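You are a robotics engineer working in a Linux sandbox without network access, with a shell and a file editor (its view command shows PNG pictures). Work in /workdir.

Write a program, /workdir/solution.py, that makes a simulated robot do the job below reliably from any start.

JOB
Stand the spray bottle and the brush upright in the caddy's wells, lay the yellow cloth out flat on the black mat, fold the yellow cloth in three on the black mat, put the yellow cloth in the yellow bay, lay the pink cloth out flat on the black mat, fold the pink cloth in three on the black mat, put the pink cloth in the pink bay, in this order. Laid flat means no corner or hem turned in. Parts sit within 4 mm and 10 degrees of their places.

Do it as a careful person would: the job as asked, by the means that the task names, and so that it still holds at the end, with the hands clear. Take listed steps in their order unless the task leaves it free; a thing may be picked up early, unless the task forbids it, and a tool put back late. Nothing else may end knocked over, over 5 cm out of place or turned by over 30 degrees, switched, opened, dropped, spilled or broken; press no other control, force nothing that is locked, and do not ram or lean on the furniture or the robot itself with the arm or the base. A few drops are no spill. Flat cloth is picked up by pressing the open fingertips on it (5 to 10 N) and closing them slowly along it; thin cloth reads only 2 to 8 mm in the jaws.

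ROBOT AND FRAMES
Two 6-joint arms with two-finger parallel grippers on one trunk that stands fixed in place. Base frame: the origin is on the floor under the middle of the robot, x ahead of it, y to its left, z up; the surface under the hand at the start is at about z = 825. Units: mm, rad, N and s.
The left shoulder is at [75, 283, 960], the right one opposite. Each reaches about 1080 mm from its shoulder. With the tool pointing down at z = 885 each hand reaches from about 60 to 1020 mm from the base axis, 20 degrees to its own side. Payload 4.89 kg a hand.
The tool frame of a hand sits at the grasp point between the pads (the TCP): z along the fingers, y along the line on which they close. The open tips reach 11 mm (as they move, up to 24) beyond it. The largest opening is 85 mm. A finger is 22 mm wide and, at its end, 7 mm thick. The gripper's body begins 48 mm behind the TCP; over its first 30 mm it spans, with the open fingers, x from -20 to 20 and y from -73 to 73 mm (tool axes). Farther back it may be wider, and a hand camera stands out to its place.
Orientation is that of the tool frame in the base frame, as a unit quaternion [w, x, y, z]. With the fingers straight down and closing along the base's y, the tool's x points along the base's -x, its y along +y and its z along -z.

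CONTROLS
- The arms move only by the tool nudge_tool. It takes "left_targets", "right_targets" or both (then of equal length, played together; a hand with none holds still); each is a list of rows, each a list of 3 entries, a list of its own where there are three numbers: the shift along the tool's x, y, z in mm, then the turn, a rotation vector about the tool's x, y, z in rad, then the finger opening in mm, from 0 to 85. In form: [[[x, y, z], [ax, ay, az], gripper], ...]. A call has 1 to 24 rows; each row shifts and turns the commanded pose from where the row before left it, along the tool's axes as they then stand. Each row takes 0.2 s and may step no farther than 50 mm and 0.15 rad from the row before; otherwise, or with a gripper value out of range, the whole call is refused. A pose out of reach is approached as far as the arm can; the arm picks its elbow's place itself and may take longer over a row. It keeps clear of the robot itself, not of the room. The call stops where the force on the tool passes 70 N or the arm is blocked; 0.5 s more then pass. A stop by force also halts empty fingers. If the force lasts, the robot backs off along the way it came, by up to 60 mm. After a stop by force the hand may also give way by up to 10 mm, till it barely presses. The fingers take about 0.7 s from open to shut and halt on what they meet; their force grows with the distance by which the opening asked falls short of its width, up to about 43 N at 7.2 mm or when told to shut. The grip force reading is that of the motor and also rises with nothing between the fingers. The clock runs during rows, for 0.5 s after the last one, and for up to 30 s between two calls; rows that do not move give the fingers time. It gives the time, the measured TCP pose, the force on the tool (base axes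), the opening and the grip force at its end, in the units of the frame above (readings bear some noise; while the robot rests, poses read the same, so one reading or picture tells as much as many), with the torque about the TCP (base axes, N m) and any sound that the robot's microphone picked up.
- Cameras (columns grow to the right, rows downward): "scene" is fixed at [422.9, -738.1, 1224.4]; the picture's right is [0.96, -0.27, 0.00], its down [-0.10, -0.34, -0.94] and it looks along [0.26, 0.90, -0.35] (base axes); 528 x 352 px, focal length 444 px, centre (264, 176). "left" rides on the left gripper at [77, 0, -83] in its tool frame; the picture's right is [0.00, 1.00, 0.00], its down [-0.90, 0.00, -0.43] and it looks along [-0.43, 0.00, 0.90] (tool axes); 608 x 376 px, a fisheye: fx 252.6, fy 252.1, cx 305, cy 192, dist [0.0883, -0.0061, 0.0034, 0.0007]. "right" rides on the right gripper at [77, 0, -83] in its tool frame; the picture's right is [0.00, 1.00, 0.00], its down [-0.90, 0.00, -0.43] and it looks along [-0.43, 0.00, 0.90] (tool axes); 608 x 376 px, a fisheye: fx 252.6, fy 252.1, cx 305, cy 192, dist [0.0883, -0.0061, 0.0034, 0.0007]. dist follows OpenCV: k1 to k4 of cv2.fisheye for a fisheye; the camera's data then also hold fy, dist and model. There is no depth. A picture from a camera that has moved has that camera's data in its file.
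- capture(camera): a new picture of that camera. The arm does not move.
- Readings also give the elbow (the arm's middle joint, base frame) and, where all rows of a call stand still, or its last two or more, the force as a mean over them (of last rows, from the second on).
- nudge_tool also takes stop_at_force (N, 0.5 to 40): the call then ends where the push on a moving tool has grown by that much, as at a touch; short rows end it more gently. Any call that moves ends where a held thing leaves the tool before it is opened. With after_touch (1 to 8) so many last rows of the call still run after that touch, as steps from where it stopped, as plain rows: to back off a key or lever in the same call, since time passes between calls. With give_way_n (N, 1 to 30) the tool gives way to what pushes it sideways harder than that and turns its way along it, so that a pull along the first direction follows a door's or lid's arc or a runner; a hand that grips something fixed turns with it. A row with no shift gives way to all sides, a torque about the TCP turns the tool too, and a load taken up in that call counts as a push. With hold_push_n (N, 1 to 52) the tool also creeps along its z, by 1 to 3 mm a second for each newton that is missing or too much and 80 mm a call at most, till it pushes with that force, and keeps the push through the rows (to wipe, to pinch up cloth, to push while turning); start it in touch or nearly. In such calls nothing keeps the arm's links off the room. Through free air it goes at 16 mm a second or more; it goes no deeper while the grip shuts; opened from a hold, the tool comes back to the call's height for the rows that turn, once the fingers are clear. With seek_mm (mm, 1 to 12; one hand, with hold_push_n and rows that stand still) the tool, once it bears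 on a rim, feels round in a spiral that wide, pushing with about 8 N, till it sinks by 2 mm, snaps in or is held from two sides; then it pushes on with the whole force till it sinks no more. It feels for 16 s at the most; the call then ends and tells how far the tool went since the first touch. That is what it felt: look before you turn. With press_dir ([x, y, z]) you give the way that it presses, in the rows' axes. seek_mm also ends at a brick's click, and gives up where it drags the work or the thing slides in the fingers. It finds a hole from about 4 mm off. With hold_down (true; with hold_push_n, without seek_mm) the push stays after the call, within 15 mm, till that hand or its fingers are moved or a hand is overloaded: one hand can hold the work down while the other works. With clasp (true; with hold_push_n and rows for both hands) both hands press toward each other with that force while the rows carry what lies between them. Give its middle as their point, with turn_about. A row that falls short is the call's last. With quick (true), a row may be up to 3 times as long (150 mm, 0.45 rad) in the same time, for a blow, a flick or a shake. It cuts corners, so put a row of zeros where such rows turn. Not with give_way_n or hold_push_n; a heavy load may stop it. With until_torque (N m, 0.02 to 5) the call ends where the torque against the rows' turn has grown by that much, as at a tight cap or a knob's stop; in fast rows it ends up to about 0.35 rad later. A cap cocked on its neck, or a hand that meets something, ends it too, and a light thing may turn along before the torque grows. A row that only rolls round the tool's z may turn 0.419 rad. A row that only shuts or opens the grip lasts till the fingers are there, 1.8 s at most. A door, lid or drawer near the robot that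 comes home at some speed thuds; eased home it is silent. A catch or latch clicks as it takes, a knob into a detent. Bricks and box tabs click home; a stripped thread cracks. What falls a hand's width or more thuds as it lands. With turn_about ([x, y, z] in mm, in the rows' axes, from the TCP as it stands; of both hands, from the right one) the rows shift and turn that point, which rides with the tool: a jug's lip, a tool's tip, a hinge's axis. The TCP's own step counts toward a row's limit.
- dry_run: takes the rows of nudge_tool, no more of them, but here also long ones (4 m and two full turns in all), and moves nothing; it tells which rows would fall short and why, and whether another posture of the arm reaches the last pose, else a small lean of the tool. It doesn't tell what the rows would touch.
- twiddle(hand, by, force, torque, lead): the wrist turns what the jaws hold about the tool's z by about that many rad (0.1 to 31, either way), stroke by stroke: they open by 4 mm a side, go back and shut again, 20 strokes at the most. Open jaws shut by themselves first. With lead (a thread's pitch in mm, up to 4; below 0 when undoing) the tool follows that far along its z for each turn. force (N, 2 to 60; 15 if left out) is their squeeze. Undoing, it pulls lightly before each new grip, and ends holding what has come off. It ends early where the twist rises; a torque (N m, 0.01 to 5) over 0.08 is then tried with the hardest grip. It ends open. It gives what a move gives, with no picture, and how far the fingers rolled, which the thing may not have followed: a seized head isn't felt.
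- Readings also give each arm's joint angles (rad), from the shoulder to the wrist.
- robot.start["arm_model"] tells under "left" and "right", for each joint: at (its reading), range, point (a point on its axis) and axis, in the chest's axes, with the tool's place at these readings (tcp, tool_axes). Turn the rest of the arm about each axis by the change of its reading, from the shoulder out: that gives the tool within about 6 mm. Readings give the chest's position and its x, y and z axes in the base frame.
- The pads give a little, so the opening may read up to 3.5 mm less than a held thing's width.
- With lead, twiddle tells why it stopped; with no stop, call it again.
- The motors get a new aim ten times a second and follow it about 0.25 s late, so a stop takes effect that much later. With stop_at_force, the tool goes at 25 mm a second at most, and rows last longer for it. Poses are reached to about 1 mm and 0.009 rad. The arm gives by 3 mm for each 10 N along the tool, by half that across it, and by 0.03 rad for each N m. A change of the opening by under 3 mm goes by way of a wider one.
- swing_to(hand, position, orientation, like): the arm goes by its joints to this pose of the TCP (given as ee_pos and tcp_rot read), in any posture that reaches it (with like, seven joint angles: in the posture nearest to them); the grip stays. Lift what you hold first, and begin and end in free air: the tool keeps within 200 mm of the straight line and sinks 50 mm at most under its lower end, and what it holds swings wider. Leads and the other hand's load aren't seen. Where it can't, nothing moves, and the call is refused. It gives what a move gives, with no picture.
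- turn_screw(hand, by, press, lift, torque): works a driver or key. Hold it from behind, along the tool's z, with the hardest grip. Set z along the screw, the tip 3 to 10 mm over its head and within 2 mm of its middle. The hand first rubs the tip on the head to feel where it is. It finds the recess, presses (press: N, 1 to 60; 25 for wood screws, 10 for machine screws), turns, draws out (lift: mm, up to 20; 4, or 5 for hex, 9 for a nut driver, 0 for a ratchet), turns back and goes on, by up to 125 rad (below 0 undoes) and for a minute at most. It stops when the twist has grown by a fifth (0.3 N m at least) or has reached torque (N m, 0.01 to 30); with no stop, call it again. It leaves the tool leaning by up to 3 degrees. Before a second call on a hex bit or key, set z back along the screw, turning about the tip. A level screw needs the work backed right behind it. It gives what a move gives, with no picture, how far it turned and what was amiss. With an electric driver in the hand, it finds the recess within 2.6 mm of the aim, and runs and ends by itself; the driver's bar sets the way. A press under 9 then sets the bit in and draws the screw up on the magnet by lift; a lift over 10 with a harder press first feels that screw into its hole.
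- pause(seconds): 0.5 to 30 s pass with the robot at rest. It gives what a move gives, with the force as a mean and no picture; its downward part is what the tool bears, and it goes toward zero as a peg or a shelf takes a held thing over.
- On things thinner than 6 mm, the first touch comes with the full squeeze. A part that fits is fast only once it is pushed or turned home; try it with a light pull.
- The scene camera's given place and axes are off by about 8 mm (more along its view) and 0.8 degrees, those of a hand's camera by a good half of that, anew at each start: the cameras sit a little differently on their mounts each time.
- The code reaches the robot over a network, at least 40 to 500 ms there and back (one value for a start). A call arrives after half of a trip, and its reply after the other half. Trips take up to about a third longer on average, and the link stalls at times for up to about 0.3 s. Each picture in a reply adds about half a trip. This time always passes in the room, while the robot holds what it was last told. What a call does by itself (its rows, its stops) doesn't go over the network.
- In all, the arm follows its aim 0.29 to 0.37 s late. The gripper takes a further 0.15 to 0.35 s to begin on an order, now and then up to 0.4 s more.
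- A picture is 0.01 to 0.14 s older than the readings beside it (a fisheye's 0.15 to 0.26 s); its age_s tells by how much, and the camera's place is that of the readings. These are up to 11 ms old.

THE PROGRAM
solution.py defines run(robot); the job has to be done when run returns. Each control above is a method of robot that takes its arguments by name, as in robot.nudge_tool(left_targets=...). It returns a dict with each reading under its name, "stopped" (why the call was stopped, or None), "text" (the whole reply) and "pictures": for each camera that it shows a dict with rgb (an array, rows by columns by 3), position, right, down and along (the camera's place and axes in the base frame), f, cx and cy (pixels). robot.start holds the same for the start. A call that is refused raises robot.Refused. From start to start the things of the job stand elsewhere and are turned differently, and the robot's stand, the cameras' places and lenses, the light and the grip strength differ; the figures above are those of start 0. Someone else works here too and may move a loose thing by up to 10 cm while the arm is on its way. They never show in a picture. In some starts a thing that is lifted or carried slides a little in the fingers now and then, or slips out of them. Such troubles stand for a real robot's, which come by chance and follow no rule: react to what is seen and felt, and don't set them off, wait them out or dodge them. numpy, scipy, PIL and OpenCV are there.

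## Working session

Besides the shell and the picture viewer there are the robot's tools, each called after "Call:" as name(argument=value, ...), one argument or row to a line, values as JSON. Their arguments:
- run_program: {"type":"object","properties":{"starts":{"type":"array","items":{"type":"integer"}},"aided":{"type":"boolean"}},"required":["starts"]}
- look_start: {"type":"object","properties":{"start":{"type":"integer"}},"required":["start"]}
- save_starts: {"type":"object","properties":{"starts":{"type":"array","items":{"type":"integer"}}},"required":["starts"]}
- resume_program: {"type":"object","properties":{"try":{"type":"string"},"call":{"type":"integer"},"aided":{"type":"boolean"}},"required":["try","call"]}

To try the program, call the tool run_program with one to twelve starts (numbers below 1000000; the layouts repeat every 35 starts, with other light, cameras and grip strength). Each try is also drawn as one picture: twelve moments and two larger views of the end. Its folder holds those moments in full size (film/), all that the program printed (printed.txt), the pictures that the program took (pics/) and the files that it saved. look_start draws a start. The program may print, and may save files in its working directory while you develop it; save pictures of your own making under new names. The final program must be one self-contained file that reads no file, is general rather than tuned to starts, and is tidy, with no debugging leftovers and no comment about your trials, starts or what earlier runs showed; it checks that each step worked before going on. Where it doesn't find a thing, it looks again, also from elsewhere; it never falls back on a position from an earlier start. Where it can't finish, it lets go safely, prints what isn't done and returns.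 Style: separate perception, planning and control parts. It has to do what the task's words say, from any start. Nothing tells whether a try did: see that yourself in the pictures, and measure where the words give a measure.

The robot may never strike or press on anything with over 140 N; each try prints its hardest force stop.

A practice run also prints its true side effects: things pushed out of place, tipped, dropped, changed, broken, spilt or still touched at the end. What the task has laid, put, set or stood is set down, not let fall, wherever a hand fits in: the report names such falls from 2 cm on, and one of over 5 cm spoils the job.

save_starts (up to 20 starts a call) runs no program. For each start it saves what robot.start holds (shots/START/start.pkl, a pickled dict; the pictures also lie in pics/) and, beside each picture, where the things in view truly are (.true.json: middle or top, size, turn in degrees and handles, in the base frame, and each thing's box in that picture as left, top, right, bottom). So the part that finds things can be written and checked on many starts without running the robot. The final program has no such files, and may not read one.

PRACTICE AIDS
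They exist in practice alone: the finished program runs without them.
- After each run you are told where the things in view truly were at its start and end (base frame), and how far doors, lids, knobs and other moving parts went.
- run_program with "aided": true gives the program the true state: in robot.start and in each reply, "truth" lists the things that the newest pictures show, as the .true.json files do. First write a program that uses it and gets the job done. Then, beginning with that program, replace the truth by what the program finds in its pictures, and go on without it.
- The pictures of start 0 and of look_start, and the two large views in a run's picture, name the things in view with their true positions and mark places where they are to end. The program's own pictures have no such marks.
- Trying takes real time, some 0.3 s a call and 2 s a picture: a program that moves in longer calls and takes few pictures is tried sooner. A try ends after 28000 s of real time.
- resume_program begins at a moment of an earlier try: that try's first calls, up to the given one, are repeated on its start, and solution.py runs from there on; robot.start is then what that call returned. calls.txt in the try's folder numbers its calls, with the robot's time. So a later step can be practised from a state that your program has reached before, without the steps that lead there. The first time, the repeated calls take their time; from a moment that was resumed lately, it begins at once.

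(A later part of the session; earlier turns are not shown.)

```bash
cd /workdir && cat src/h_skills.py src/j_cloth_job.py
```

```text
# ----------------------------------------------------------------------------
# Control: getting about over the table
# ----------------------------------------------------------------------------

CLEAR = 140.0                   # height at which the fingers pass over everything on the table
PARKED = {LEFT: (-150.0, 330.0), RIGHT: (60.0, -310.0)}


class Bench:
    """The hands at work over the mat."""

    def __init__(self, hands, mat):
        self.hands, self.mat = hands, mat

    def where(self, hand):
        return self.mat.local(self.hands.aim[hand].p)

    def parked(self, hand):
        p = self.mat.world(PARKED[hand], 200.0)
        middle = arm_heading(hand, p)
        return Pose(p, np.clip(self.hands.aim[hand].yaw, middle - 2.2, middle + 2.2), OPEN, UPRIGHT)

    def _route(self, hand, goal, detour=0.0):
        """Up, across and down to a pose; a detour leads round by a place farther from the other hand."""
        aim, here, there = self.hands.aim[hand], self.where(hand), self.mat.local(goal.p)
        if norm((there - here)[:2]) < 45 and abs(goal.yaw - aim.yaw) < 0.5 and not detour:
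            return [goal]
        other = self.where(OTHER[hand])[:2]
        start, end = (self.mat.world(p[:2] + detour * unit(p[:2] - other), max(p[2], CLEAR)) for p in (here, there))
        return [within_reach(hand, aim._replace(p=start)), within_reach(hand, goal._replace(p=end)), goal]

    def travel(self, goals):
        """Takes hands to their poses: together, or one by one where they would meet."""
        orders = ([list(goals)], [[h] for h in goals], [[h] for h in reversed(goals)])
        ways = [(order, detour) for detour in (0.0, 40.0, 90.0) for order in orders]
        least = min(LEAST_GAP, gap_between(*(self.hands.aim[h] for h in HANDS))) - 2
        way = next((way for way in ways if self._gap_on(goals, *way) >= least), None)
        if way is None and len(goals) == 2:
            self.hands.move({h: self._route(h, self.parked(h), 40.0) for h in HANDS})
            way = max(ways, key=lambda way: self._gap_on(goals, *way))
        if way is None:
            way = max(ways, key=lambda way: self._gap_on(goals, *way))
        if self._gap_on(goals, *way) < least - 12:
            raise Failed("the hands are in each other's way")
        for group in way[0]:
            self.hands.move({h: self._route(h, goals[h], way[1]) for h in group})

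    def _gap_on(self, goals, order, detour):
        hands, start, gaps = self.hands, dict(self.hands.aim), []
        for group in order:
            paths = hands.paths({h: self._route(h, goals[h], detour) for h in group})
            gaps.append(hands.least_gap(paths))
            hands.aim.update({h: path[-1] for h, path in paths.items()})
        hands.aim = start
        return min(gaps)


# ----------------------------------------------------------------------------
# Control: handling cloth
# ----------------------------------------------------------------------------

PINCH_PUSH, STROKE_PUSH = 8.0, 3.0
LEAST_CLOTH, ONE_PLEAT = 1.0, 3.3       # openings: below the first the jaws are empty


class ClothHands(Bench):
    """Pinches, lays and smooths cloth. held has the pinch of each hand that holds some."""

    def __init__(self, hands, planner):
        super().__init__(hands, planner.mat)
        self.planner, self.held = planner, {}

    def grip(self, hand):
        """A hand's pinch as the hand now stands."""
        pinch, aim = self.held[hand], self.hands.aim[hand]
        return pinch._replace(at=self.where(hand)[:2], inward=turned(pinch.inward, aim.yaw - pinch.yaw), yaw=aim.yaw,
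                              lean=aim.lean, bisector=turned(pinch.bisector, aim.yaw - pinch.yaw))

    def holding(self):
        """Whether every hand still has its cloth; those that have not are struck off."""
        lost = [h for h in self.held if self.hands.width(h) < LEAST_CLOTH]
        for hand in lost:
            del self.held[hand]
        return not lost

    def _at(self, hand, h, shift=(0.0, 0.0)):
        """The present place, shifted along the mat, with the fingertips h over it."""
        return Pose(self.mat.world(self.where(hand)[:2] + shift, h + 11 * np.sin(norm(self.hands.aim[hand].lean))))

    def _work_jaws(self, openings, shifts, push):
        """Goes through openings while pressing down; each hand shifts by so much per mm of opening."""
        paths = {}
        for hand, shift in shifts.items():
            start = self.hands.aim[hand]
            paths[hand] = [start] * 3
            for k, opening in enumerate(openings):
                creep = 0.03 * (k % 2) * U          # rows that move keep to their time
                offset = self.mat.along(shift * (opening - start.grip) + creep)
                sink = tip_rise(opening) - tip_rise(start.grip)
                paths[hand].append(start._replace(p=start.p + offset - sink * UP, grip=opening))
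        self.hands.press(paths, push)

    def pinch(self, pinches, floor=0.0):
        """Presses open fingertips on the cloth and draws the outer one in. True if all hold it."""
        self.travel({h: self.planner.pose(p, 40.0) for h, p in pinches.items()})
        self.hands.move({h: self.planner.pose(p, floor + 4.0) for h, p in pinches.items()}, step=20.0)
        opening = max(p.opening for p in pinches.values())
        self._work_jaws(np.r_[np.linspace(opening, 0, 9)[1:], 0, 0, 0],
                        {h: -p.inward / 2 for h, p in pinches.items()}, PINCH_PUSH)
        say(self.hands, ' shut', *pinches)
        self.held.update(pinches)
        self.hands.move({h: self._at(h, floor + 14.0)._replace(lean=p.lean) for h, p in pinches.items()}, step=10.0)
        say(self.hands, ' pinched', *pinches)
        return self.holding()

    def _lift_off(self, hands):
        self.hands.move({h: Pose(self.hands.aim[h].p + 45 * UP) for h in hands}, step=25.0)
        for hand in hands:
            self.held.pop(hand, None)
            DEBUG_snap(self.hands, hand, 'off')

    def let_go(self, hands):
        """Lowers what the hands hold, opens them and lifts them off."""
        if hands:
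            self.hands.move({h: self._at(h, 12.0) for h in hands})
            self.hands.move({h: Pose(grip=45.0) for h in hands})
            self._lift_off(hands)

    def undo_pinch(self, hands, floor=0.0, extra=14.0):
        """Sets a pinched rim down with its edge outward and draws the pleat out flat."""
        if not hands:
            return
        grips = {h: self.grip(h) for h in hands}
        self.hands.move({h: [self._at(h, floor + z, d * g.inward) for d, z in ((0.0, 11.0), (8.0, 3.0))]
                         for h, g in grips.items()}, step=8.0)
        self.stroke({h: -8.0 * g.inward for h, g in grips.items()})
        opening = max(g.opening for g in grips.values()) + extra
        self._work_jaws(np.r_[np.linspace(0, opening, 10)[1:], opening, opening],
                        {h: -g.inward / 2 for h, g in grips.items()}, STROKE_PUSH)
        self._lift_off(hands)

    def sweep_open(self, hands, floor=0.0):
        """Lets go of a rim that was turned over and brushes its edge on, away from the cloth."""
        if hands:
            self.hands.move({h: self._at(h, floor + 5) for h in hands}, step=8.0)
            self.hands.move({h: Pose(grip=30.0) for h in hands})
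            self.hands.move({h: self._at(h, floor + 5, 55 * self.grip(h).inward) for h in hands}, step=8.0)
            self._lift_off(hands)

    def stroke(self, shifts):
        """Slides fingertips that nearly touch along the surface while they press on it."""
        goals = {h: Pose(self.hands.aim[h].p + self.mat.along(shift)) for h, shift in shifts.items()}
        paths = self.hands.paths(goals, step=6.0)
        self.hands.press({h: [self.hands.aim[h]] * 3 + path for h, path in paths.items()}, STROKE_PUSH)

    def slide(self, moves):
        """Presses shut fingertips on the cloth and draws it along: by hand, a place and a shift."""
        poses = {}
        for hand, (at, shift) in moves.items():
            yaw = self.planner.free_yaw(hand, (at, at + shift), self.hands.aim[hand].yaw)
            poses[hand] = Pose(self.mat.world(at, 40.0), yaw, 0.0, UPRIGHT)
        self.travel(poses)
        self.hands.move({h: self._at(h, 4.0) for h in moves}, step=20.0)
        self.stroke({h: shift for h, (_, shift) in moves.items()})
        self.hands.move({h: self._at(h, 30.0) for h in moves}, step=25.0)

    def trail_out(self, turn):
        """Lets the cloth hang from the left hand and draws it out along the table."""
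        world, (u, v, h), aim = self.mat.world, self.where(LEFT), self.hands.aim[LEFT]
        rise = [aim._replace(p=world((u, v), max(h, 60.0))),
                Pose(world((0.2 * u, v), max(h, 190.0)), aim.yaw + 0.3 * turn, 0.0, UPRIGHT),
                Pose(world((10, -60), 360.0), aim.yaw + turn, 0.0, UPRIGHT)]
        lane = (((15, -110), 360.0), ((15, -110), 326.0), ((8, 0), 271.0), ((-10, 215), 46.0), ((-10, 245), 21.0))
        if self.hands.move({LEFT: [within_reach(LEFT, pose) for pose in rise]}):
            self.hands.move({LEFT: [Pose(world(*stage)) for stage in lane]}, step=35.0)
        say(self.hands, ' trailed', LEFT)
        return self.holding()

    def lay_out(self, lay):
        """Lifts the cloth with both hands, draws its hem taut and lays it down along the lane."""
        world, lane = self.mat.world, lay.lane
        start = {h: self.where(h)[:2] for h in HANDS}
        middle, hem = (start[LEFT] + start[RIGHT]) / 2, start[LEFT] - start[RIGHT]
        swing = wrap(heading(lane.left) - heading(hem))
        goals = {h: [] for h in HANDS}
        for t, height in ((0.15, 85.0), (0.4, 175.0), (0.7, 245.0), (1.0, 260.0)):
            centre = middle * (1 - t) + 0.7 * lane.start * lane.drag * t
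            half = direction(heading(hem) + swing * t) * norm(hem) / 2
            for h in HANDS:
                aim = self.hands.aim[h]
                lean = spin(swing * t)[:2, :2] @ aim.lean
                goals[h].append(within_reach(h, Pose(world(centre + SIDE[h] * half, height),
                                                     aim.yaw + lay.turns[h] * t, 0.0, lean)))
        self.hands.move(goals)

        def hem_at(span, along, height):
            return {h: Pose(world(SIDE[h] * span / 2 * lane.left + along * lane.drag, height)) for h in HANDS}

        if self.holding():
            self.hands.move(hem_at(CLOTH_SIDE + 10, 0.7 * lane.start, 260.0), step=3.0, stop_at_force=1.2)
        span = norm(self.hands.pos(LEFT) - self.hands.pos(RIGHT)) - 7
        say(self.hands, ' taut %.0f' % span, LEFT, RIGHT)
        middle, across = (lay.ends[LEFT] + lay.ends[RIGHT]) / 2, unit(lay.ends[LEFT] - lay.ends[RIGHT])
        stages = [hem_at(span, lane.start, 238.0), hem_at(span, lane.start + 65, 200.0)]
        stages += [{h: Pose(world(middle + SIDE[h] * span / 2 * across - short * lane.drag, height)) for h in HANDS}
                   for short, height in ((30.0, 38.0), (0.0, 16.0))]
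        upright = {h: self.hands.aim[h]._replace(p=stages[0][h].p, lean=UPRIGHT) for h in HANDS}
        if gap_between(upright[LEFT], upright[RIGHT]) > 0:
            stages[0] = {h: within_reach(h, upright[h]) for h in HANDS}
            stages[2] = {h: upright[h]._replace(p=stages[2][h].p) for h in HANDS}
        for _ in HANDS:
            if self.hands.move({h: [stage[h] for stage in stages] for h in HANDS}, step=30.0):
                break
            stages = [stage for stage in stages if stage[LEFT].p[2] < self.hands.aim[LEFT].p[2]] or stages[-1:]
        return self.holding()

    def set_down(self):
        """Releases cloth that was drawn along: a single pleat is drawn flat, a bunch is let go."""
        if len(self.held) == 2 and gap_between(*(self.hands.aim[h]._replace(lean=UPRIGHT) for h in HANDS)) < 2:
            self._release([RIGHT])
            self.travel({RIGHT: self.parked(RIGHT)})
        self._release(list(self.held))

    def _release(self, hands):
        if any(self.hands.aim[h].lean.any() for h in hands):
            self.hands.move({h: Pose(lean=UPRIGHT) for h in hands})
        self.undo_pinch([h for h in hands if self.hands.width(h) < ONE_PLEAT or self.held[h].trust > SURE])
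        self.let_go([h for h in hands if h in self.held])

    def turn_over(self, hinge, drag, floor):
        """Carries the held hem over a line through hinge and lets it go on the far side."""
        goals = {}
        for hand in HANDS:
            at = self.where(hand)[:2]
            radius = (hinge - at) @ drag
            goals[hand] = [Pose(self.mat.world(at + drag * (radius * (1 - np.cos(t)) - 6 * t / np.pi),
                                               floor + 6 + 0.8 * radius * np.sin(t)))
                           for t in np.linspace(0, np.pi, 9)[1:]]
        self.hands.move(goals, step=15.0)
        say(self.hands, ' flipped', LEFT, RIGHT)
        kept = self.holding()
        self.sweep_open(list(self.held), floor)
        return kept


# ----------------------------------------------------------------------------
# The job: one cloth from its heap to its bay
# ----------------------------------------------------------------------------

MOST_LAYS = 6
SEARCH_PLACES = ((0.0, 290.0), (200.0, 310.0), (0.0, 0.0), (100.0, 400.0))
HEM_OPENING, HEM_INSET, HEM_MARGIN = 32.0, 16.0, 18.0
END_OPENING, END_INSET, END_LEAN = 34.0, {LEFT: 37.0, RIGHT: 47.0}, deg(16)
TWO_PLEATS = 4.0


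class ClothJob:
    def __init__(self, hands, planner, colour, rng):
        self.hands, self.planner, self.mat, self.colour, self.rng = hands, planner, planner.mat, colour, rng
        self.work = ClothHands(hands, planner)
        self.last_seen = None

    # Looking

    def _on_table(self, u, v):
        """Where cloth can lie outside the caddy, whose floors have the cloths' colours."""
        local = self.planner.obstacles.caddy.local(self.mat.world(np.stack([u, v], -1)))
        return (u > -175) & (np.abs(local[..., :2]) > CADDY_SIZE / 2 + 1).any(-1)

    def _look(self, centre, looks):
        """The cloth's outline in a picture from above a place."""
        hand = RIGHT if centre[1] < 170 else LEFT
        centre = np.asarray(centre, float)
        goals = {hand: self.planner.view(hand, centre, looks if hand == RIGHT else (U,), self.hands.aim[hand].yaw)}
        if OTHER[hand] not in self.work.held:
            goals[OTHER[hand]] = self.work.parked(OTHER[hand])
        self.work.travel(goals)
        outline = find_cloth(self.hands.look(hand), self.mat, self.colour, self._on_table, centre)
        if outline: log('view', _n[0], 'area %.0f' % outline.area, 'hid %d' % outline.hidden.sum(), [(int(k.at[0]), int(k.at[1]), int(100 * k.trust)) for k in outline.corners if k.trust > 0.1])
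        return outline

    def survey(self):
        """The cloth's whole outline, looked for where it was last and then everywhere."""
        for place in ([] if self.last_seen is None else [self.last_seen]) + list(SEARCH_PLACES):
            outline = self._look(place, (U, -U) if 80 < place[1] else (U, V, -U, -V))
            if outline is None:
                continue
            if outline.hidden.sum() > 10 or norm(outline.centre - place) > 110:
                long_way = np.argmax(np.ptp(outline.points, axis=0))
                outline = self._look(outline.centre, ((V, -V), (U, -U))[long_way]) or outline
            self.last_seen = outline.centre
            return outline
        raise Failed(f"the {self.colour} cloth was not found")

    # Laying out

    def lay_flat(self):
        for _ in range(MOST_LAYS):
            outline = self.survey()
            if self.hands.reading['t'] > T_CAP and not Box(outline).spread(): break
            if Box(outline).spread() and self._smooth(outline):
                return
            if self.hands.reading['t'] > T_CAP: break
            self._lay_anew(self.outline if Box(outline).spread() else outline)
        raise Failed(f"the {self.colour} cloth would not lie flat")

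    def _lay_anew(self, outline):
        work = self.work
        lay = self.planner.hem(outline, self.rng)
        if lay:
            log('HEM', [(p.at.round(), round(p.trust, 2)) for p in lay.pinches.values()], lay.lane.drag, kinds(lay))
            self._take(lay.pinches)
        else:
            pinch = self.planner.single(outline, self.rng)
            if pinch is None:
                raise Failed(f"the {self.colour} cloth lies out of reach")
            log('ONE', pinch.at.round(), round(pinch.trust, 2), np.degrees(norm(pinch.lean)).round())
            work.travel({RIGHT: work.parked(RIGHT)})
            self._take({LEFT: pinch})
        if list(work.held) == [LEFT]:
            lay = self._take_second()
        if len(work.held) == 2:
            work.lay_out(lay)
            self.last_seen = np.zeros(2)
        work.set_down()

    def _take(self, pinches):
        """Pinches corners; a hand that comes up empty looks again and tries once more."""
        if self.work.pinch(pinches):
            return
        for hand in [h for h in pinches if h not in self.work.held]:
            old = pinches[hand]
            self.hands.move({hand: self.planner.pose(old, 70.0)._replace(grip=OPEN)})
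            outline = find_cloth(self.hands.look(hand), self.mat, self.colour, self._on_table, old.at, 110)
            near = [c for c in (outline.corners if outline else []) if norm(c.at - old.at) < 50]
            corner = max(near, key=lambda c: c.trust, default=None)
            options = self.planner.corner_pinches(hand, corner, len(pinches) == 1) if corner else []
            options = [p for p in options if abs(p.yaw - old.yaw) < 0.5]
            log('RETRY', hand, corner and round(corner.trust, 2), len(options))
            if options:
                self.work.pinch({hand: old._replace(at=options[0].at + 3 * old.inward)})

    def _take_second(self):
        """Trails the cloth from the left hand till the next corner shows, and takes that with the right."""
        work = self.work
        work.travel({RIGHT: work.parked(RIGHT)})
        for offset in deg([0, 60, -60]) if work.held[LEFT].trust > 0.5 else [0.0]:
            turn = self.planner.trail_turn(work.grip(LEFT), offset)[0]
            kept = work.trail_out(turn)
            self.last_seen = np.array([0.0, 130.0])
            if not kept or work.held[LEFT].trust <= 0.5:
                break
            outline = self._look((0.0, 0.0), (V,))
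            lay = outline and self.planner.second(outline, work.grip(LEFT))
            if lay:
                log('SECOND', lay.pinches[RIGHT].at.round(), round(lay.pinches[RIGHT].trust, 2), lay.lane.drag, kinds(lay), np.degrees(norm(lay.pinches[LEFT].lean)).round())
                self.hands.move({LEFT: Pose(lean=lay.pinches[LEFT].lean)})
                self._take({RIGHT: lay.pinches[RIGHT]})
                if RIGHT in work.held:
                    return lay
            work.travel({RIGHT: work.parked(RIGHT)})
        return None

    def _smooth(self, outline):
        """Draws the corners of a spread cloth to those of a square on the mat. True once it lies flat there."""
        for attempt in range(7):
            self.outline = outline
            box = Box(outline)
            log('BOX', box.centre.round(), box.size.round(), round(np.degrees(box.angle), 1), [round(box.missing(s)) for s in BOX_CORNERS], [int(100 * box.tip(s).trust) for s in BOX_CORNERS], round(box.misfit(), 1))
            if box.flat():
                return True
            if attempt == 6 or not box.spread() or (attempt >= 2 and box.turned_in()):
                return False
            moves = smoothing_moves(box)
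            log('SLIDE', [(h[0], at.round(), d.round()) for h, (at, d) in moves.items()])
            self.work.slide(moves)
            self.last_seen = np.zeros(2)
            outline = self.survey()

    # Folding

    def fold_in_three(self):
        box = Box(self.outline)
        for side, floor in ((-1, 2.0), (1, 4.0)):
            a, b = box.axes
            corners = {h: Corner(box.hem_point(side, SIDE[h] * (box.size[1] / 2 - HEM_MARGIN)), -side * a, 1.0)
                       for h in HANDS}
            flap = 78.0 if side < 0 else box.size[0] - 84.0
            pinches = self.planner.pair(corners, HEM_INSET, HEM_OPENING)
            if not self.work.pinch(pinches):
                self.work.pinch({h: p._replace(at=p.at + 6 * p.inward) for h, p in pinches.items() if h not in self.work.held})
            if len(self.work.held) < 2:
                self.work.undo_pinch(list(self.work.held))
                return False
            self.work.turn_over(box.point((side * (box.size[0] / 2 - flap), 0)), -side * a, floor)
            self.outline = self.survey()
            box = Box(self.outline)
            log('FOLDED', box.centre.round(), box.size.round(), round(np.degrees(box.angle), 1), round(box.misfit(), 1))
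        return True

    # Putting away

    def _take_end(self, hand, box):
        work, (a, b) = self.work, box.axes
        end = Corner(box.point((0, SIDE[hand] * box.size[1] / 2)), -SIDE[hand] * b, 1.0)
        pinch = min(self.planner.pinches(hand, end, 19.0, 44.0), key=lambda p: SIDE[hand] * direction(p.yaw - self.mat.yaw) @ a)
        work.pinch({hand: pinch._replace(lean=0.09 * self.mat.along(pinch.inward)[:2])}, floor=5.0)
        self.hands.move({hand: Pose(lean=UPRIGHT)})

    def _take_strip(self, box, how):
        work, (a, b) = self.work, box.axes
        log('STRIP', how)
        if how == 'end':
            work.travel({RIGHT: work.parked(RIGHT)})
            for h in HANDS: self._take_end(h, box)
        else:
            pinches = {}
            for h in HANDS:
                rim = Corner(box.hem_point(-1, SIDE[h] * (box.size[1] / 2 - 28)), a, 1.0)
                pinches[h] = min(self.planner.pinches(h, rim, 20 + {'on': 7.0, 'scoop': -1.0}[how], 40.0), key=lambda p: direction(p.yaw - self.mat.yaw) @ b)
                pinches[h] = pinches[h]._replace(lean=0.03 * self.mat.along(a)[:2])
            work.pinch(pinches, floor=5.0)
            self.hands.move({h: Pose(lean=UPRIGHT) for h in HANDS})
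        for h in HANDS: DEBUG_snap(self.hands, h, how)
        return min(self.hands.width(h) for h in HANDS) > 3.0

    def put_away(self, hows):
        work, caddy = self.work, self.planner.obstacles.caddy
        for how in hows:
            box = Box(self.outline)
            if self._take_strip(box, how): break
            work.undo_pinch(list(work.held), 4.0, 2.0)
            self.outline = self.survey()
        else:
            return False
        turn = caddy.yaw - self.mat.yaw - box.angle
        lifted, over, lowered = {}, {}, {}
        for hand in HANDS:
            aim = self.hands.aim[hand]
            place = BAYS[self.bay] + (work.where(hand)[:2] - box.centre) @ box.axes.T - SIDE[hand] * 2 * V
            ahead = 0 * U if how == 'end' else 28 * U
            high = caddy.world(place + ahead, 85.0)
            lean = lean_to_reach(hand, caddy.world(place + ahead, 55.0), caddy.along(U)[:2], aim.lean)
            lifted[hand] = Pose(self.mat.world(work.where(hand), 85.0))
            over[hand] = Pose(high, aim.yaw + turn, 0.0, lean)
            lowered[hand] = [Pose(caddy.world(place + ahead, 48.0)), Pose(caddy.world(place, 18.0))]
        self.hands.move({h: [lifted[h], over[h]] for h in HANDS}, step=25.0)
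        say(self.hands, ' over', LEFT, RIGHT)
        for h in HANDS: DEBUG_snap(self.hands, h, 'carry')
        self.hands.move(lowered, step=12.0)
        if any(self.hands.aim[h].lean.any() for h in HANDS):
            for h in HANDS: work.undo_pinch([h], 6.0, -6.0)
        else:
            work.undo_pinch(list(HANDS), 6.0, 0.0)
        work.travel({LEFT: work.parked(LEFT), RIGHT: within_reach(RIGHT, Pose(caddy.world(BAYS[self.bay] + 30 * U, 150.0), caddy.yaw, OPEN, UPRIGHT))})
        cv2.imwrite('bay.jpg', self.hands.look(RIGHT).rgb[..., ::-1])
```

```bash
cd /workdir && cat dev/dbg.py dev/x5.py dev/e10.py dev/fake.py dev/b.sh dev/logs.sh dev/tops.py dev/mont.py dev/ed.py dev/load.py
```

```text
import time, json, os
T0 = time.time()
def truth(r, name):
    for t in r.get('truth') or []:
        if t['name'] == name: return t
def log(*a):
    with open('log.txt', 'a') as f: print(*a, file=f)
def say(H, tag, *hs):
    r = H.reading
    log(tag, 't', r['t'], *[f"{h[0]} w{r[h + '_gripper_width']}" for h in hs], 'wall %.0f' % (time.time() - T0))
def load_view(f, hand=None, opening=85, mount=np.zeros(6)):
    p = json.load(open(f[:-4] + '.json')); p['rgb'] = cv2.imread(f)[..., ::-1].copy()
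    return View(p, hand or ('left' if 'left' in f else 'right'), opening, mount)
np.set_printoptions(precision=2, suppress=True, linewidth=160)
_n = [0]
def DEBUG_outline(rgb, grid, o, tag=''):
    img = np.ascontiguousarray(rgb[..., ::-1]); step = grid[0, 1, 0] - grid[0, 0, 0]
    px = lambda p: (int((p[0] - grid[0, 0, 0]) / step), int((grid[0, 0, 1] - p[1]) / step))
    for p in o.points[::6]: cv2.circle(img, px(p), 1, (255, 255, 0))
    for p in o.points[o.hidden]: cv2.circle(img, px(p), 1, (255, 0, 255))
    for k in o.corners:
        cv2.line(img, px(k.at - 3 * k.inward), px(k.at - 14 * k.inward), (0, 0, 255), 2)
        cv2.putText(img, '%d' % (100 * k.trust), px(k.at - 22 * k.inward), 0, 1.1, (0, 200, 0), 3)
    cv2.putText(img, 'A=%d' % (o.area / 100), (5, img.shape[0] - 10), 0, 1.2, (0, 0, 255), 2)
    _n[0] += 1
    cv2.imwrite('top_%02d%s.jpg' % (_n[0], tag), img)

def DEBUG_stop(H, part, arrived):
    st = H.reading['stopped']
    if st and 'as much as was asked' in st: return
    log('  !! SHORT', st, *[(h, p[-1].p.round(), round(float(np.degrees(p[-1].yaw))), H.pos(h), round(float(np.degrees(H.aim[h].yaw)))) for h, p in part.items()], H.reading['text'].split('chest axes')[-1][50:])
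def variant(robot):
    x = round(float(robot.start['pictures']['left']['position'][0]))
    return {517: 0, 485: 1, 482: 2, 483: 2, 305: 3, 545: 4, 477: 5}.get(x, 0)
def DEBUG_follow(H, hand, path, here, askew, options):
    with open('follow.txt', 'a') as f:
        print(H.reading['t'], hand, 'err', (here.p - path[-1].p).round(1), 'askew %.3f' % askew, 'laststep %.0f' % (norm(path[-1].p - path[-2].p) if len(path) > 1 else -1), 'F', H.force(hand), options, bool(H.reading['stopped']), file=f)
def DEBUG_gap(H, paths):
    g = H.least_gap(paths)
    if g < 10: log('  !! GAP', round(g), 't', H.reading['t'])
_s = [0]
def DEBUG_snap(H, hand, tag):
    _s[0] += 1; cv2.imwrite('s%02d_%s_%s.jpg' % (_s[0], hand[0], tag), H.look(hand).rgb[40:310, 155:455, ::-1])

def DEBUG_level(H, hands, idle):
    for h in hands:
        ax = direction(H.aim[h].yaw)
        log('   lvl', h[0], 'tilt %.1f' % (1000 * H.axes(h)[2, 1]), 'tq %.0f' % ((H.torque(h) - idle[h])[:2] @ ax), 'Fz %.1f' % H.force(h)[2], 'z %.1f' % (H.pos(h)[2] - 827 + tip_rise(H.aim[h].grip)))
def variant(robot): return int(robot.start['pictures']['left']['rgb'].astype(int).sum()) % 1009
def calibrate(H, robot):
    views = [View(robot.start['pictures'][h], h, OPEN) for h in HANDS]
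    M = find_mat(views)
    W = M.world
    H.move({LEFT: Pose(W((-40, 60), 206), deg(45)), RIGHT: Pose(W((150, -330), 206), deg(-30))}); views.append(H.look(LEFT))
    H.move({LEFT: Pose(W((0, -50), 106), deg(-120))}); views.append(H.look(LEFT))
    H.move({LEFT: Pose(W((-100, 300), 206), deg(-45)), RIGHT: Pose(W((60, 0), 206))}); views.append(H.look(RIGHT))
    H.move({RIGHT: Pose(W((-50, 0), 106), deg(120))}); views.append(H.look(RIGHT))
    M, H.mount_error, sc = fit_mounts(views, M)
    log("CAL", M.origin.round(2).tolist(), ",", round(float(np.degrees(M.yaw)), 3), ",", [H.mount_error[h].round(5).tolist() for h in HANDS], "#", sc); say(H, "cal")
    return M
T_CAP = 230
def kinds(lay): return ''.join('Q' if abs(turned(lay.pinches[h].inward, lay.turns[h]) @ lay.lane.left) > 0.7 else 'P' for h in HANDS)
def run(robot):
    global ALONG_HEM
    H = Hands(robot)
    M = calibrate(H, robot); k = variant(robot)
    ALONG_HEM = (15, -15)[k % 2]
    caddy = Frame(M.world((302, 27.6), 2), M.yaw)
    ob = Obstacles(caddy); ob.posts = {'bottle': (caddy.world((-60, -144)), 17, 114), 'brush': (caddy.world((60, -144)), 10, 85)}
    J = ClothJob(H, Planner(M, ob), 'yellow', np.random.default_rng(k)); J.bay = ('yellow', 'pink')[k // 2 % 2]
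    log('VARIANT', ALONG_HEM, J.bay)
    try:
        J.lay_flat(); say(H, 'FLAT')
        if J.fold_in_three(): J.put_away([['on', 'scoop', 'end'], ['scoop', 'on', 'end'], ['end', 'on', 'scoop']][k % 3])
    except Failed as e: log('FAILED', e)
    say(H, 'end')
"""Runs solution.py against a kinematic stand-in, with pictures redrawn from a flat drawing, to catch plain bugs."""
import sys, pickle, os, glob
exec(open('/workdir/solution.py').read())
class Fake:
    class Refused(Exception): pass
    def __init__(s, start, states):
        s.start = pickle.load(open('/workdir/shots/%d/start.pkl' % start, 'rb')); s.r = {k: v for k, v in s.start.items() if k != 'pictures'}
        s.p = {h: np.array(s.r[h + '_ee_pos'], float) for h in HANDS}; s.R = {h: Rotation.from_quat([0, 1, 0, 0]).as_matrix() for h in HANDS}
        s.r['stopped'] = None; s.r['text'] = ''; s.calls = 0; s.states = states; s.M = Frame([541, 42, 827], deg(-45))
    def nudge_tool(s, **k):
        s.calls += 1; n = None
        for h in HANDS:
            rows = k.get(h + '_targets')
            if not rows: continue
            assert len(rows) <= 24 and n in (None, len(rows)); n = len(rows)
            for d, t, g in rows:
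                assert norm(d) <= 50 and norm(t) <= 0.15 and 0 <= g <= 85, (d, t, g)
                s.p[h] = s.p[h] + s.R[h] @ d; s.R[h] = s.R[h] @ Rotation.from_rotvec(t).as_matrix()
                y, l = yaw_and_lean(s.R[h])
                tip = s.p[h] + 24 * s.R[h][:, 2]; st = norm(wrist(h, tip, l)[1] - SHOULDER[h])
                if st > 800: log('  !! REACH', h, s.M.local(tip).round(), round(st))
                if k.get('stop_at_force') and len([1 for x in HANDS if k.get(x + '_targets')]) == 2 and norm(s.p[LEFT] - s.p[RIGHT]) > 200: break
            x, y, z, w = Rotation.from_matrix(s.R[h]).as_quat()
            s.r[h + '_ee_pos'] = s.p[h].round(1).tolist(); s.r[h + '_tcp_rot'] = [w, x, y, z]; s.r[h + '_gripper_width'] = max(g, 2.5 if 'FOLDED' not in open('log.txt').read() else 5.0)
        s.r['t'] += 0.2 * n + 0.5
        return dict(s.r)
    def pause(s, seconds): return dict(s.r)
    def capture(s, camera):
        if camera == 'scene': return {'pictures': {}}
        h = camera; pic = dict(s.start['pictures'][h]); R = s.R[h]
        pic.update(position=s.p[h] + R @ [77, 0, -83], right=R @ [0, 1, 0], down=R @ unit([-0.9, 0, -0.43]), along=R @ unit([-0.43, 0, 0.9]))
        v = View(pic, h, 85); px = np.stack(np.meshgrid(np.arange(608), np.arange(376)), -1)
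        q = s.M.local(v.on_plane(px, 827))[..., :2]; img = np.full((376, 608, 3), 200, np.uint8); img[(np.abs(q) < 153).all(-1)] = 55
        poly = np.array(s.states(s), float); top = np.zeros((2000, 2000), np.uint8); cv2.fillPoly(top, [np.int32(poly * 2 + 1000)], 1)
        i = np.clip(q * 2 + 1000, 0, 1999).astype(int); img[top[i[..., 1], i[..., 0]] > 0] = (190, 150, 30)
        pic['rgb'] = cv2.GaussianBlur(img, (0, 0), 0.7); return {'pictures': {h: pic}}
def states(s):
    t = open('log.txt').read() if os.path.exists('log.txt') else ''
    if t.count(' flipped') == 2: return [(-41, -123), (41, -123), (41, 123), (-41, 123)]
    if t.count(' flipped') == 1: return [(-41, -123), (123, -123), (123, 123), (-41, 123)]
    if t.count('SLIDE') > 1: return [(-123, -123), (123, -123), (123, 123), (-123, 123)]
    if 'taut' in t: return [(-123, -123), (100, -123), (123, -100), (123, 123), (-123, 123)]
    if 'trailed' in t: return [(-10, 275), (-112, 90), (-32, 46), (20, 0), (90, 30), (60, 130)]
    return [(-103, 268), (-50, 235), (50, 235), (70, 330), (-75, 320)]
if __name__ == '__main__':
    os.makedirs('/tmp/f', exist_ok=True); os.chdir('/tmp/f'); os.system('rm -f *; touch log.txt')
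    def calibrate(H, robot): return Frame([541, 42, 827], deg(-45))
    f = Fake(int(sys.argv[1]), states)
    if len(sys.argv) > 2: variant = lambda r: int(sys.argv[2])
    run(f); print('calls', f.calls, 't', f.r['t'])
#!/bin/bash
cd /workdir; dev/build.sh src/{a,b,c,d,e,f,g,h,i,j}_*.py "$@" 2>&1 | grep -v 'No such file'
#!/bin/bash
for d in $(ls -d runs/$1_start* | sort -t t -k3 -n); do echo -n "== ${d#*start}: "; grep -v 'CAL\|^cal\|lvl\|^view\| shut\|SLIDE\| trailed' $d/log.txt | sed 's/wall [0-9]*//; s/^\( [a-z]* [0-9]*\) *t [0-9.]*/\1/; s/array//g; s/np.float64//g; s/\.\([] ,]\)/\1/g; s/  */ /g; s/\[ /[/g' | cut -c1-${2:-80} | tr '\n' ';'; echo; done
import sys,glob,cv2,numpy as np
# tops.py out size first dirs...
out,sz,first=sys.argv[1],int(sys.argv[2]),int(sys.argv[3]); cols=int(sys.argv[4])
rows=[]
for d in sys.argv[5:]:
    fs=sorted(glob.glob(d+'/top_*.jpg'))[first:]
    ims=[]
    for f in fs:
        im=cv2.imread(f); n=im.shape[0]; c=int(n*0.11); im=cv2.resize(im[c:n-c,c:n-c],(sz,sz),interpolation=cv2.INTER_AREA); cv2.putText(im,d.split('start')[-1].strip('/')+':'+f.split('_')[-1][:2],(2,11),0,0.4,(255,0,0),1); ims.append(im)
    while len(ims)%cols: ims.append(np.zeros((sz,sz,3),np.uint8))
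    for k in range(0,len(ims),cols): rows.append(np.hstack(ims[k:k+cols]))
cv2.imwrite(out,np.vstack(rows))
import sys,cv2,numpy as np,glob,os
# mont.py out cols scale files...
out,cols,sc=sys.argv[1],int(sys.argv[2]),float(sys.argv[3])
ims=[]
for f in sys.argv[4:]:
    im=cv2.imread(f); im=cv2.resize(im,None,fx=sc,fy=sc,interpolation=cv2.INTER_CUBIC if sc>1 else cv2.INTER_AREA)
    cv2.putText(im,os.path.basename(f)[:-4],(3,14),0,0.5,(0,0,255),1); ims.append(im)
H=max(i.shape[0] for i in ims);W=max(i.shape[1] for i in ims)
rows=(len(ims)+cols-1)//cols
M=np.zeros((rows*H,cols*W,3),np.uint8)
for k,i in enumerate(ims): M[k//cols*H:k//cols*H+i.shape[0],k%cols*W:k%cols*W+i.shape[1]]=i
cv2.imwrite(out,M)
def sub(f, *pairs):
    s=open(f).read()
    for a,b in zip(pairs[::2],pairs[1::2]):
        assert a in s, (f,a)
        s=s.replace(a,b)
    open(f,'w').write(s)
def cut(f,a,b,new):
    s=open(f).read(); i=s.index(a); j=s.index(b,i) if b else len(s); open(f,'w').write(s[:i]+new+s[j:])
import glob, os, re
exec(open('/workdir/solution.py').read())
def run_cal(run):
    d = '/workdir/runs/%s/' % run
    for l in open(d + 'log.txt'):
        if l.startswith('CAL'):
            o, y, m = eval(l[3:].split('#')[0]); return Frame(o, deg(y)), dict(zip(HANDS, map(np.array, m)))
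    fs = sorted(glob.glob(d + 'pics/*left.png') + glob.glob(d + 'pics/*right.png'))[:6]
    vs = [load_view(f) for f in fs]; M, me, sc = fit_mounts(vs, find_mat(vs[:2])); return M, me
def overviews(run):
    M, me = run_cal(run)
    for f in sorted(glob.glob('/workdir/runs/%s/pics/*right.png' % run))[3:]:
        v = load_view(f, mount=me[RIGHT])
        if abs(M.local(v.place)[2] - 333) < 20: yield M, v
```

Call:
run_program(
  starts=[7,42,77,112,147,182,217,252,287,322,357,392],
  aided=true,
)

```text
start 7: the program ran to its end; ended at 243 s after 102 calls; force stops 0; side effects: none; picture: runs/015_start7/film.png
truly, at the start (base frame, mm): screen spray bottle middle [775.0, 413.0, 882.0], turned -171.0 degrees; dusting brush middle [800.0, 310.0, 867.0], turned -35.0 degrees; yellow cloth middle [748.0, 250.0, 841.0]; black mat top [541.0, 42.0, 827.0], turned -135.0 degrees; yellow bay top [749.0, -93.0, 829.0], turned -45.0 degrees; pink cloth middle [907.0, 97.0, 846.0]; pink bay top [834.0, -177.0, 829.0], turned -45.0 degrees; cleaning caddy middle [774.0, -152.0, 841.0], turned -45.0 degrees; folded blue t-shirt middle [572.0, 528.0, 771.0], turned -44.0 degrees; folded blue t-shirt middle [567.0, 528.0, 750.0], turned -46.0 degrees
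truly, at the end (base frame, mm): screen spray bottle middle [775.0, 413.0, 882.0], turned -171.0 degrees; dusting brush middle [800.0, 310.0, 867.0], turned -35.0 degrees; yellow cloth middle [555.0, 64.0, 836.0]; black mat top [541.0, 42.0, 827.0], turned -135.0 degrees; yellow bay top [749.0, -93.0, 829.0], turned -45.0 degrees; pink cloth middle [907.0, 97.0, 846.0]; folded blue t-shirt middle [572.0, 528.0, 771.0], turned -44.0 degrees; folded blue t-shirt middle [567.0, 528.0, 750.0], turned -46.0 degrees; cleaning caddy middle [774.0, -152.0, 841.0], turned -45.0 degrees

start 42: the program ran to its end; ended at 315 s after 132 calls; force stops 0; side effects: none; picture: runs/015_start42/film.png
truly, at the start (base frame, mm): screen spray bottle middle [775.0, 413.0, 882.0], turned -171.0 degrees; dusting brush middle [800.0, 310.0, 867.0], turned -35.0 degrees; yellow cloth middle [748.0, 250.0, 841.0]; black mat top [541.0, 42.0, 827.0], turned -135.0 degrees; yellow bay top [749.0, -92.0, 829.0], turned -45.0 degrees; pink cloth middle [907.0, 97.0, 846.0]; pink bay top [834.0, -177.0, 829.0], turned -45.0 degrees; cleaning caddy middle [774.0, -152.0, 841.0], turned -45.0 degrees; folded blue t-shirt middle [572.0, 528.0, 771.0], turned -44.0 degrees
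truly, at the end (base frame, mm): screen spray bottle middle [775.0, 413.0, 882.0], turned -171.0 degrees; dusting brush middle [800.0, 310.0, 867.0], turned -35.0 degrees; yellow cloth middle [609.0, 67.0, 837.0]; black mat top [541.0, 42.0, 827.0], turned -135.0 degrees; yellow bay top [749.0, -92.0, 829.0], turned -45.0 degrees; pink cloth middle [907.0, 97.0, 846.0]; pink bay top [834.0, -177.0, 829.0], turned -45.0 degrees; folded blue t-shirt middle [572.0, 528.0, 771.0], turned -44.0 degrees; folded blue t-shirt middle [567.0, 528.0, 750.0], turned -46.0 degrees; cleaning caddy middle [774.0, -152.0, 841.0], turned -45.0 degrees

start 77: the program ran to its end; ended at 241 s after 101 calls; force stops 0; side effects: none; picture: runs/015_start77/film.png
truly, at the start (base frame, mm): screen spray bottle middle [775.0, 413.0, 882.0], turned -171.0 degrees; dusting brush middle [800.0, 310.0, 867.0], turned -35.0 degrees; yellow cloth middle [748.0, 250.0, 841.0]; black mat top [541.0, 42.0, 827.0], turned -135.0 degrees; yellow bay top [749.0, -92.0, 829.0], turned -45.0 degrees; pink cloth middle [907.0, 97.0, 846.0]; pink bay top [834.0, -177.0, 829.0], turned -45.0 degrees; cleaning caddy middle [774.0, -152.0, 841.0], turned -45.0 degrees
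truly, at the end (base frame, mm): screen spray bottle middle [775.0, 413.0, 882.0], turned -171.0 degrees; dusting brush middle [800.0, 310.0, 867.0], turned -35.0 degrees; yellow cloth middle [653.0, 150.0, 836.0]; black mat top [541.0, 42.0, 827.0], turned -135.0 degrees; yellow bay top [749.0, -92.0, 829.0], turned -45.0 degrees; pink cloth middle [907.0, 97.0, 846.0]; pink bay top [834.0, -177.0, 829.0], turned -45.0 degrees; folded blue t-shirt middle [572.0, 528.0, 771.0], turned -44.0 degrees; folded blue t-shirt middle [567.0, 528.0, 750.0], turned -46.0 degrees; cleaning caddy middle [774.0, -152.0, 841.0], turned -45.0 degrees

start 112: the program ran to its end; ended at 260 s after 110 calls; force stops 0; side effects: none; picture: runs/015_start112/film.png
truly, at the start (base frame, mm): screen spray bottle middle [775.0, 413.0, 882.0], turned -171.0 degrees; dusting brush middle [800.0, 310.0, 867.0], turned -35.0 degrees; yellow cloth middle [748.0, 250.0, 841.0]; black mat top [541.0, 42.0, 827.0], turned -135.0 degrees; yellow bay top [749.0, -92.0, 829.0], turned -45.0 degrees; pink cloth middle [907.0, 97.0, 846.0]; pink bay top [834.0, -177.0, 829.0], turned -45.0 degrees; cleaning caddy middle [774.0, -152.0, 841.0], turned -45.0 degrees; folded blue t-shirt middle [572.0, 528.0, 771.0], turned -44.0 degrees; folded blue t-shirt middle [567.0, 528.0, 750.0], turned -46.0 degrees; orange t-shirt middle [342.0, 894.0, 742.0]
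truly, at the end (base frame, mm): screen spray bottle middle [775.0, 413.0, 882.0], turned -171.0 degrees; dusting brush middle [800.0, 310.0, 867.0], turned -35.0 degrees; yellow cloth middle [538.0, 54.0, 832.0]; black mat top [541.0, 42.0, 827.0], turned -135.0 degrees; yellow bay top [749.0, -92.0, 829.0], turned -45.0 degrees; pink cloth middle [907.0, 97.0, 846.0]; pink bay top [834.0, -177.0, 829.0], turned -45.0 degrees; folded blue t-shirt middle [572.0, 528.0, 771.0], turned -44.0 degrees; folded blue t-shirt middle [567.0, 528.0, 750.0], turned -46.0 degrees; cleaning caddy middle [774.0, -152.0, 841.0], turned -45.0 degrees

start 147: the program ran to its end; ended at 362 s after 173 calls; force stops 0; side effects: none; picture: runs/015_start147/film.png
truly, at the start (base frame, mm): screen spray bottle middle [775.0, 413.0, 882.0], turned -171.0 degrees; dusting brush middle [800.0, 310.0, 867.0], turned -35.0 degrees; yellow cloth middle [748.0, 250.0, 841.0]; black mat top [541.0, 42.0, 827.0], turned -135.0 degrees; yellow bay top [749.0, -92.0, 829.0], turned -45.0 degrees; pink cloth middle [907.0, 97.0, 846.0]; pink bay top [834.0, -177.0, 829.0], turned -45.0 degrees; folded blue t-shirt middle [572.0, 528.0, 771.0], turned -44.0 degrees; folded blue t-shirt middle [567.0, 528.0, 750.0], turned -46.0 degrees; cleaning caddy middle [774.0, -152.0, 841.0], turned -45.0 degrees
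truly, at the end (base frame, mm): screen spray bottle middle [775.0, 413.0, 882.0], turned -171.0 degrees; dusting brush middle [800.0, 310.0, 867.0], turned -35.0 degrees; yellow cloth middle [747.0, -96.0, 837.0]; black mat top [541.0, 42.0, 827.0], turned -135.0 degrees; yellow bay top [749.0, -92.0, 829.0], turned -45.0 degrees; pink cloth middle [907.0, 97.0, 846.0]; pink bay top [834.0, -177.0, 829.0], turned -45.0 degrees; cleaning caddy middle [774.0, -152.0, 841.0], turned -45.0 degrees; folded blue t-shirt middle [572.0, 528.0, 771.0], turned -44.0 degrees; mains cord plug middle [1122.0, -290.0, 832.0], turned -135.0 degrees

start 182: the program ran to its end; ended at 253 s after 106 calls; force stops 0; side effects: none; picture: runs/015_start182/film.png
truly, at the start (base frame, mm): screen spray bottle middle [775.0, 413.0, 882.0], turned -171.0 degrees; dusting brush middle [800.0, 310.0, 867.0], turned -35.0 degrees; yellow cloth middle [748.0, 250.0, 841.0]; black mat top [541.0, 42.0, 827.0], turned -135.0 degrees; yellow bay top [749.0, -93.0, 829.0], turned -45.0 degrees; pink cloth middle [907.0, 97.0, 846.0]; pink bay top [834.0, -177.0, 829.0], turned -45.0 degrees; folded blue t-shirt middle [572.0, 528.0, 771.0], turned -44.0 degrees; folded blue t-shirt middle [567.0, 528.0, 750.0], turned -46.0 degrees; cleaning caddy middle [774.0, -152.0, 841.0], turned -45.0 degrees
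truly, at the end (base frame, mm): screen spray bottle middle [775.0, 413.0, 882.0], turned -171.0 degrees; dusting brush middle [800.0, 310.0, 867.0], turned -35.0 degrees; yellow cloth middle [549.0, 52.0, 829.0]; black mat top [541.0, 42.0, 827.0], turned -135.0 degrees; yellow bay top [749.0, -93.0, 829.0], turned -45.0 degrees; pink cloth middle [907.0, 97.0, 846.0]; pink bay top [834.0, -177.0, 829.0], turned -45.0 degrees; folded blue t-shirt middle [572.0, 528.0, 771.0], turned -44.0 degrees; folded blue t-shirt middle [567.0, 528.0, 750.0], turned -46.0 degrees; cleaning caddy middle [774.0, -152.0, 841.0], turned -45.0 degrees

start 217: the program ran to its end; ended at 246 s after 98 calls; force stops 0; side effects: none; picture: runs/015_start217/film.png
truly, at the start (base frame, mm): screen spray bottle middle [775.0, 413.0, 882.0], turned -171.0 degrees; dusting brush middle [800.0, 310.0, 867.0], turned -35.0 degrees; yellow cloth middle [748.0, 250.0, 841.0]; black mat top [541.0, 42.0, 827.0], turned -135.0 degrees; yellow bay top [749.0, -93.0, 829.0], turned -45.0 degrees; pink cloth middle [907.0, 97.0, 846.0]; pink bay top [834.0, -177.0, 829.0], turned -45.0 degrees; cleaning caddy middle [774.0, -152.0, 841.0], turned -45.0 degrees; folded blue t-shirt middle [572.0, 528.0, 771.0], turned -44.0 degrees; orange t-shirt middle [342.0, 894.0, 742.0]; folded blue t-shirt middle [567.0, 528.0, 750.0], turned -46.0 degrees
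truly, at the end (base frame, mm): screen spray bottle middle [775.0, 413.0, 882.0], turned -171.0 degrees; dusting brush middle [800.0, 310.0, 867.0], turned -35.0 degrees; yellow cloth middle [631.0, 97.0, 833.0]; black mat top [541.0, 42.0, 827.0], turned -135.0 degrees; yellow bay top [749.0, -93.0, 829.0], turned -45.0 degrees; pink cloth middle [907.0, 97.0, 846.0]; pink bay top [834.0, -177.0, 829.0], turned -45.0 degrees; folded blue t-shirt middle [572.0, 528.0, 771.0], turned -44.0 degrees; folded blue t-shirt middle [567.0, 528.0, 750.0], turned -46.0 degrees; cleaning caddy middle [774.0, -152.0, 841.0], turned -45.0 degrees

start 252: the program ran to its end; ended at 232 s after 99 calls; force stops 0; side effects: none; picture: runs/015_start252/film.png
truly, at the start (base frame, mm): screen spray bottle middle [775.0, 413.0, 882.0], turned -171.0 degrees; dusting brush middle [800.0, 310.0, 867.0], turned -35.0 degrees; yellow cloth middle [748.0, 250.0, 841.0]; black mat top [541.0, 42.0, 827.0], turned -135.0 degrees; yellow bay top [749.0, -92.0, 829.0], turned -45.0 degrees; pink cloth middle [907.0, 97.0, 846.0]; pink bay top [834.0, -177.0, 829.0], turned -45.0 degrees; cleaning caddy middle [774.0, -152.0, 841.0], turned -45.0 degrees; folded blue t-shirt middle [572.0, 528.0, 771.0], turned -44.0 degrees; folded blue t-shirt middle [567.0, 528.0, 750.0], turned -46.0 degrees
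truly, at the end (base frame, mm): screen spray bottle middle [775.0, 413.0, 882.0], turned -171.0 degrees; dusting brush middle [800.0, 310.0, 867.0], turned -35.0 degrees; yellow cloth middle [538.0, 52.0, 839.0]; black mat top [541.0, 42.0, 827.0], turned -135.0 degrees; yellow bay top [749.0, -92.0, 829.0], turned -45.0 degrees; pink cloth middle [907.0, 97.0, 846.0]; pink bay top [834.0, -177.0, 829.0], turned -45.0 degrees; folded blue t-shirt middle [572.0, 528.0, 771.0], turned -44.0 degrees; folded blue t-shirt middle [567.0, 528.0, 750.0], turned -46.0 degrees; cleaning caddy middle [774.0, -152.0, 841.0], turned -45.0 degrees

start 287: the program ran to its end; ended at 253 s after 105 calls; force stops 0; side effects: none; picture: runs/015_start287/film.png
truly, at the start (base frame, mm): screen spray bottle middle [775.0, 413.0, 882.0], turned -171.0 degrees; dusting brush middle [800.0, 310.0, 867.0], turned -35.0 degrees; yellow cloth middle [748.0, 250.0, 841.0]; black mat top [541.0, 42.0, 827.0], turned -135.0 degrees; yellow bay top [749.0, -92.0, 829.0], turned -45.0 degrees; pink cloth middle [907.0, 97.0, 846.0]; pink bay top [834.0, -177.0, 829.0], turned -45.0 degrees; cleaning caddy middle [774.0, -152.0, 841.0], turned -45.0 degrees; folded blue t-shirt middle [572.0, 528.0, 771.0], turned -44.0 degrees; folded blue t-shirt middle [567.0, 528.0, 750.0], turned -46.0 degrees
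truly, at the end (base frame, mm): screen spray bottle middle [775.0, 413.0, 882.0], turned -171.0 degrees; dusting brush middle [800.0, 310.0, 867.0], turned -35.0 degrees; yellow cloth middle [549.0, 49.0, 834.0]; black mat top [541.0, 42.0, 827.0], turned -135.0 degrees; yellow bay top [749.0, -92.0, 829.0], turned -45.0 degrees; pink cloth middle [907.0, 97.0, 846.0]; pink bay top [834.0, -177.0, 829.0], turned -45.0 degrees; folded blue t-shirt middle [572.0, 528.0, 771.0], turned -44.0 degrees; folded blue t-shirt middle [567.0, 528.0, 750.0], turned -46.0 degrees; cleaning caddy middle [774.0, -152.0, 841.0], turned -45.0 degrees

start 322: the program ran to its end; ended at 264 s after 94 calls; force stops 0; side effects: none; picture: runs/015_start322/film.png
truly, at the start (base frame, mm): screen spray bottle middle [775.0, 413.0, 882.0], turned -171.0 degrees; dusting brush middle [800.0, 310.0, 867.0], turned -35.0 degrees; yellow cloth middle [748.0, 250.0, 841.0]; black mat top [541.0, 42.0, 827.0], turned -135.0 degrees; yellow bay top [749.0, -92.0, 829.0], turned -45.0 degrees; pink cloth middle [907.0, 97.0, 846.0]; pink bay top [834.0, -177.0, 829.0], turned -45.0 degrees; folded blue t-shirt middle [572.0, 528.0, 771.0], turned -44.0 degrees; cleaning caddy middle [774.0, -152.0, 841.0], turned -45.0 degrees; folded blue t-shirt middle [567.0, 528.0, 750.0], turned -46.0 degrees
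truly, at the end (base frame, mm): screen spray bottle middle [775.0, 413.0, 882.0], turned -171.0 degrees; dusting brush middle [800.0, 310.0, 867.0], turned -35.0 degrees; yellow cloth middle [628.0, 145.0, 842.0]; black mat top [541.0, 42.0, 827.0], turned -135.0 degrees; yellow bay top [749.0, -92.0, 829.0], turned -45.0 degrees; pink cloth middle [907.0, 97.0, 846.0]; pink bay top [834.0, -177.0, 829.0], turned -45.0 degrees; folded blue t-shirt middle [572.0, 528.0, 771.0], turned -44.0 degrees; folded blue t-shirt middle [567.0, 528.0, 750.0], turned -46.0 degrees; cleaning caddy middle [774.0, -152.0, 841.0], turned -45.0 degrees

start 357: the program ran to its end; ended at 252 s after 118 calls; force stops 0; side effects: none; picture: runs/015_start357/film.png
truly, at the start (base frame, mm): screen spray bottle middle [775.0, 413.0, 882.0], turned -171.0 degrees; dusting brush middle [800.0, 310.0, 867.0], turned -35.0 degrees; yellow cloth middle [748.0, 250.0, 841.0]; black mat top [541.0, 42.0, 827.0], turned -135.0 degrees; yellow bay top [749.0, -92.0, 829.0], turned -45.0 degrees; pink cloth middle [907.0, 97.0, 846.0]; pink bay top [834.0, -177.0, 829.0], turned -45.0 degrees; cleaning caddy middle [774.0, -152.0, 841.0], turned -45.0 degrees; folded blue t-shirt middle [572.0, 528.0, 771.0], turned -44.0 degrees; folded blue t-shirt middle [567.0, 528.0, 750.0], turned -46.0 degrees
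truly, at the end (base frame, mm): screen spray bottle middle [775.0, 413.0, 882.0], turned -171.0 degrees; dusting brush middle [800.0, 310.0, 867.0], turned -35.0 degrees; yellow cloth middle [537.0, 43.0, 829.0]; black mat top [541.0, 42.0, 827.0], turned -135.0 degrees; yellow bay top [749.0, -92.0, 829.0], turned -45.0 degrees; pink cloth middle [907.0, 97.0, 846.0]; pink bay top [834.0, -177.0, 829.0], turned -45.0 degrees; folded blue t-shirt middle [572.0, 528.0, 771.0], turned -44.0 degrees; folded blue t-shirt middle [567.0, 528.0, 750.0], turned -46.0 degrees; cleaning caddy middle [774.0, -152.0, 841.0], turned -45.0 degrees

start 392: the program ran to its end; ended at 252 s after 115 calls; force stops 0; side effects: none; picture: runs/015_start392/film.png
truly, at the start (base frame, mm): screen spray bottle middle [775.0, 413.0, 882.0], turned -171.0 degrees; dusting brush middle [800.0, 310.0, 867.0], turned -35.0 degrees; yellow cloth middle [748.0, 250.0, 841.0]; black mat top [541.0, 42.0, 827.0], turned -135.0 degrees; yellow bay top [749.0, -93.0, 829.0], turned -45.0 degrees; pink cloth middle [907.0, 97.0, 846.0]; pink bay top [834.0, -177.0, 829.0], turned -45.0 degrees; folded blue t-shirt middle [572.0, 528.0, 771.0], turned -44.0 degrees; folded blue t-shirt middle [567.0, 528.0, 750.0], turned -46.0 degrees
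truly, at the end (base frame, mm): screen spray bottle middle [775.0, 413.0, 882.0], turned -171.0 degrees; dusting brush middle [800.0, 310.0, 867.0], turned -35.0 degrees; yellow cloth middle [526.0, 31.0, 829.0]; black mat top [541.0, 42.0, 827.0], turned -135.0 degrees; yellow bay top [749.0, -93.0, 829.0], turned -45.0 degrees; pink cloth middle [907.0, 97.0, 846.0]; pink bay top [834.0, -177.0, 829.0], turned -45.0 degrees; folded blue t-shirt middle [572.0, 528.0, 771.0], turned -44.0 degrees; folded blue t-shirt middle [567.0, 528.0, 750.0], turned -46.0 degrees; cleaning caddy middle [774.0, -152.0, 841.0], turned -45.0 degrees
```

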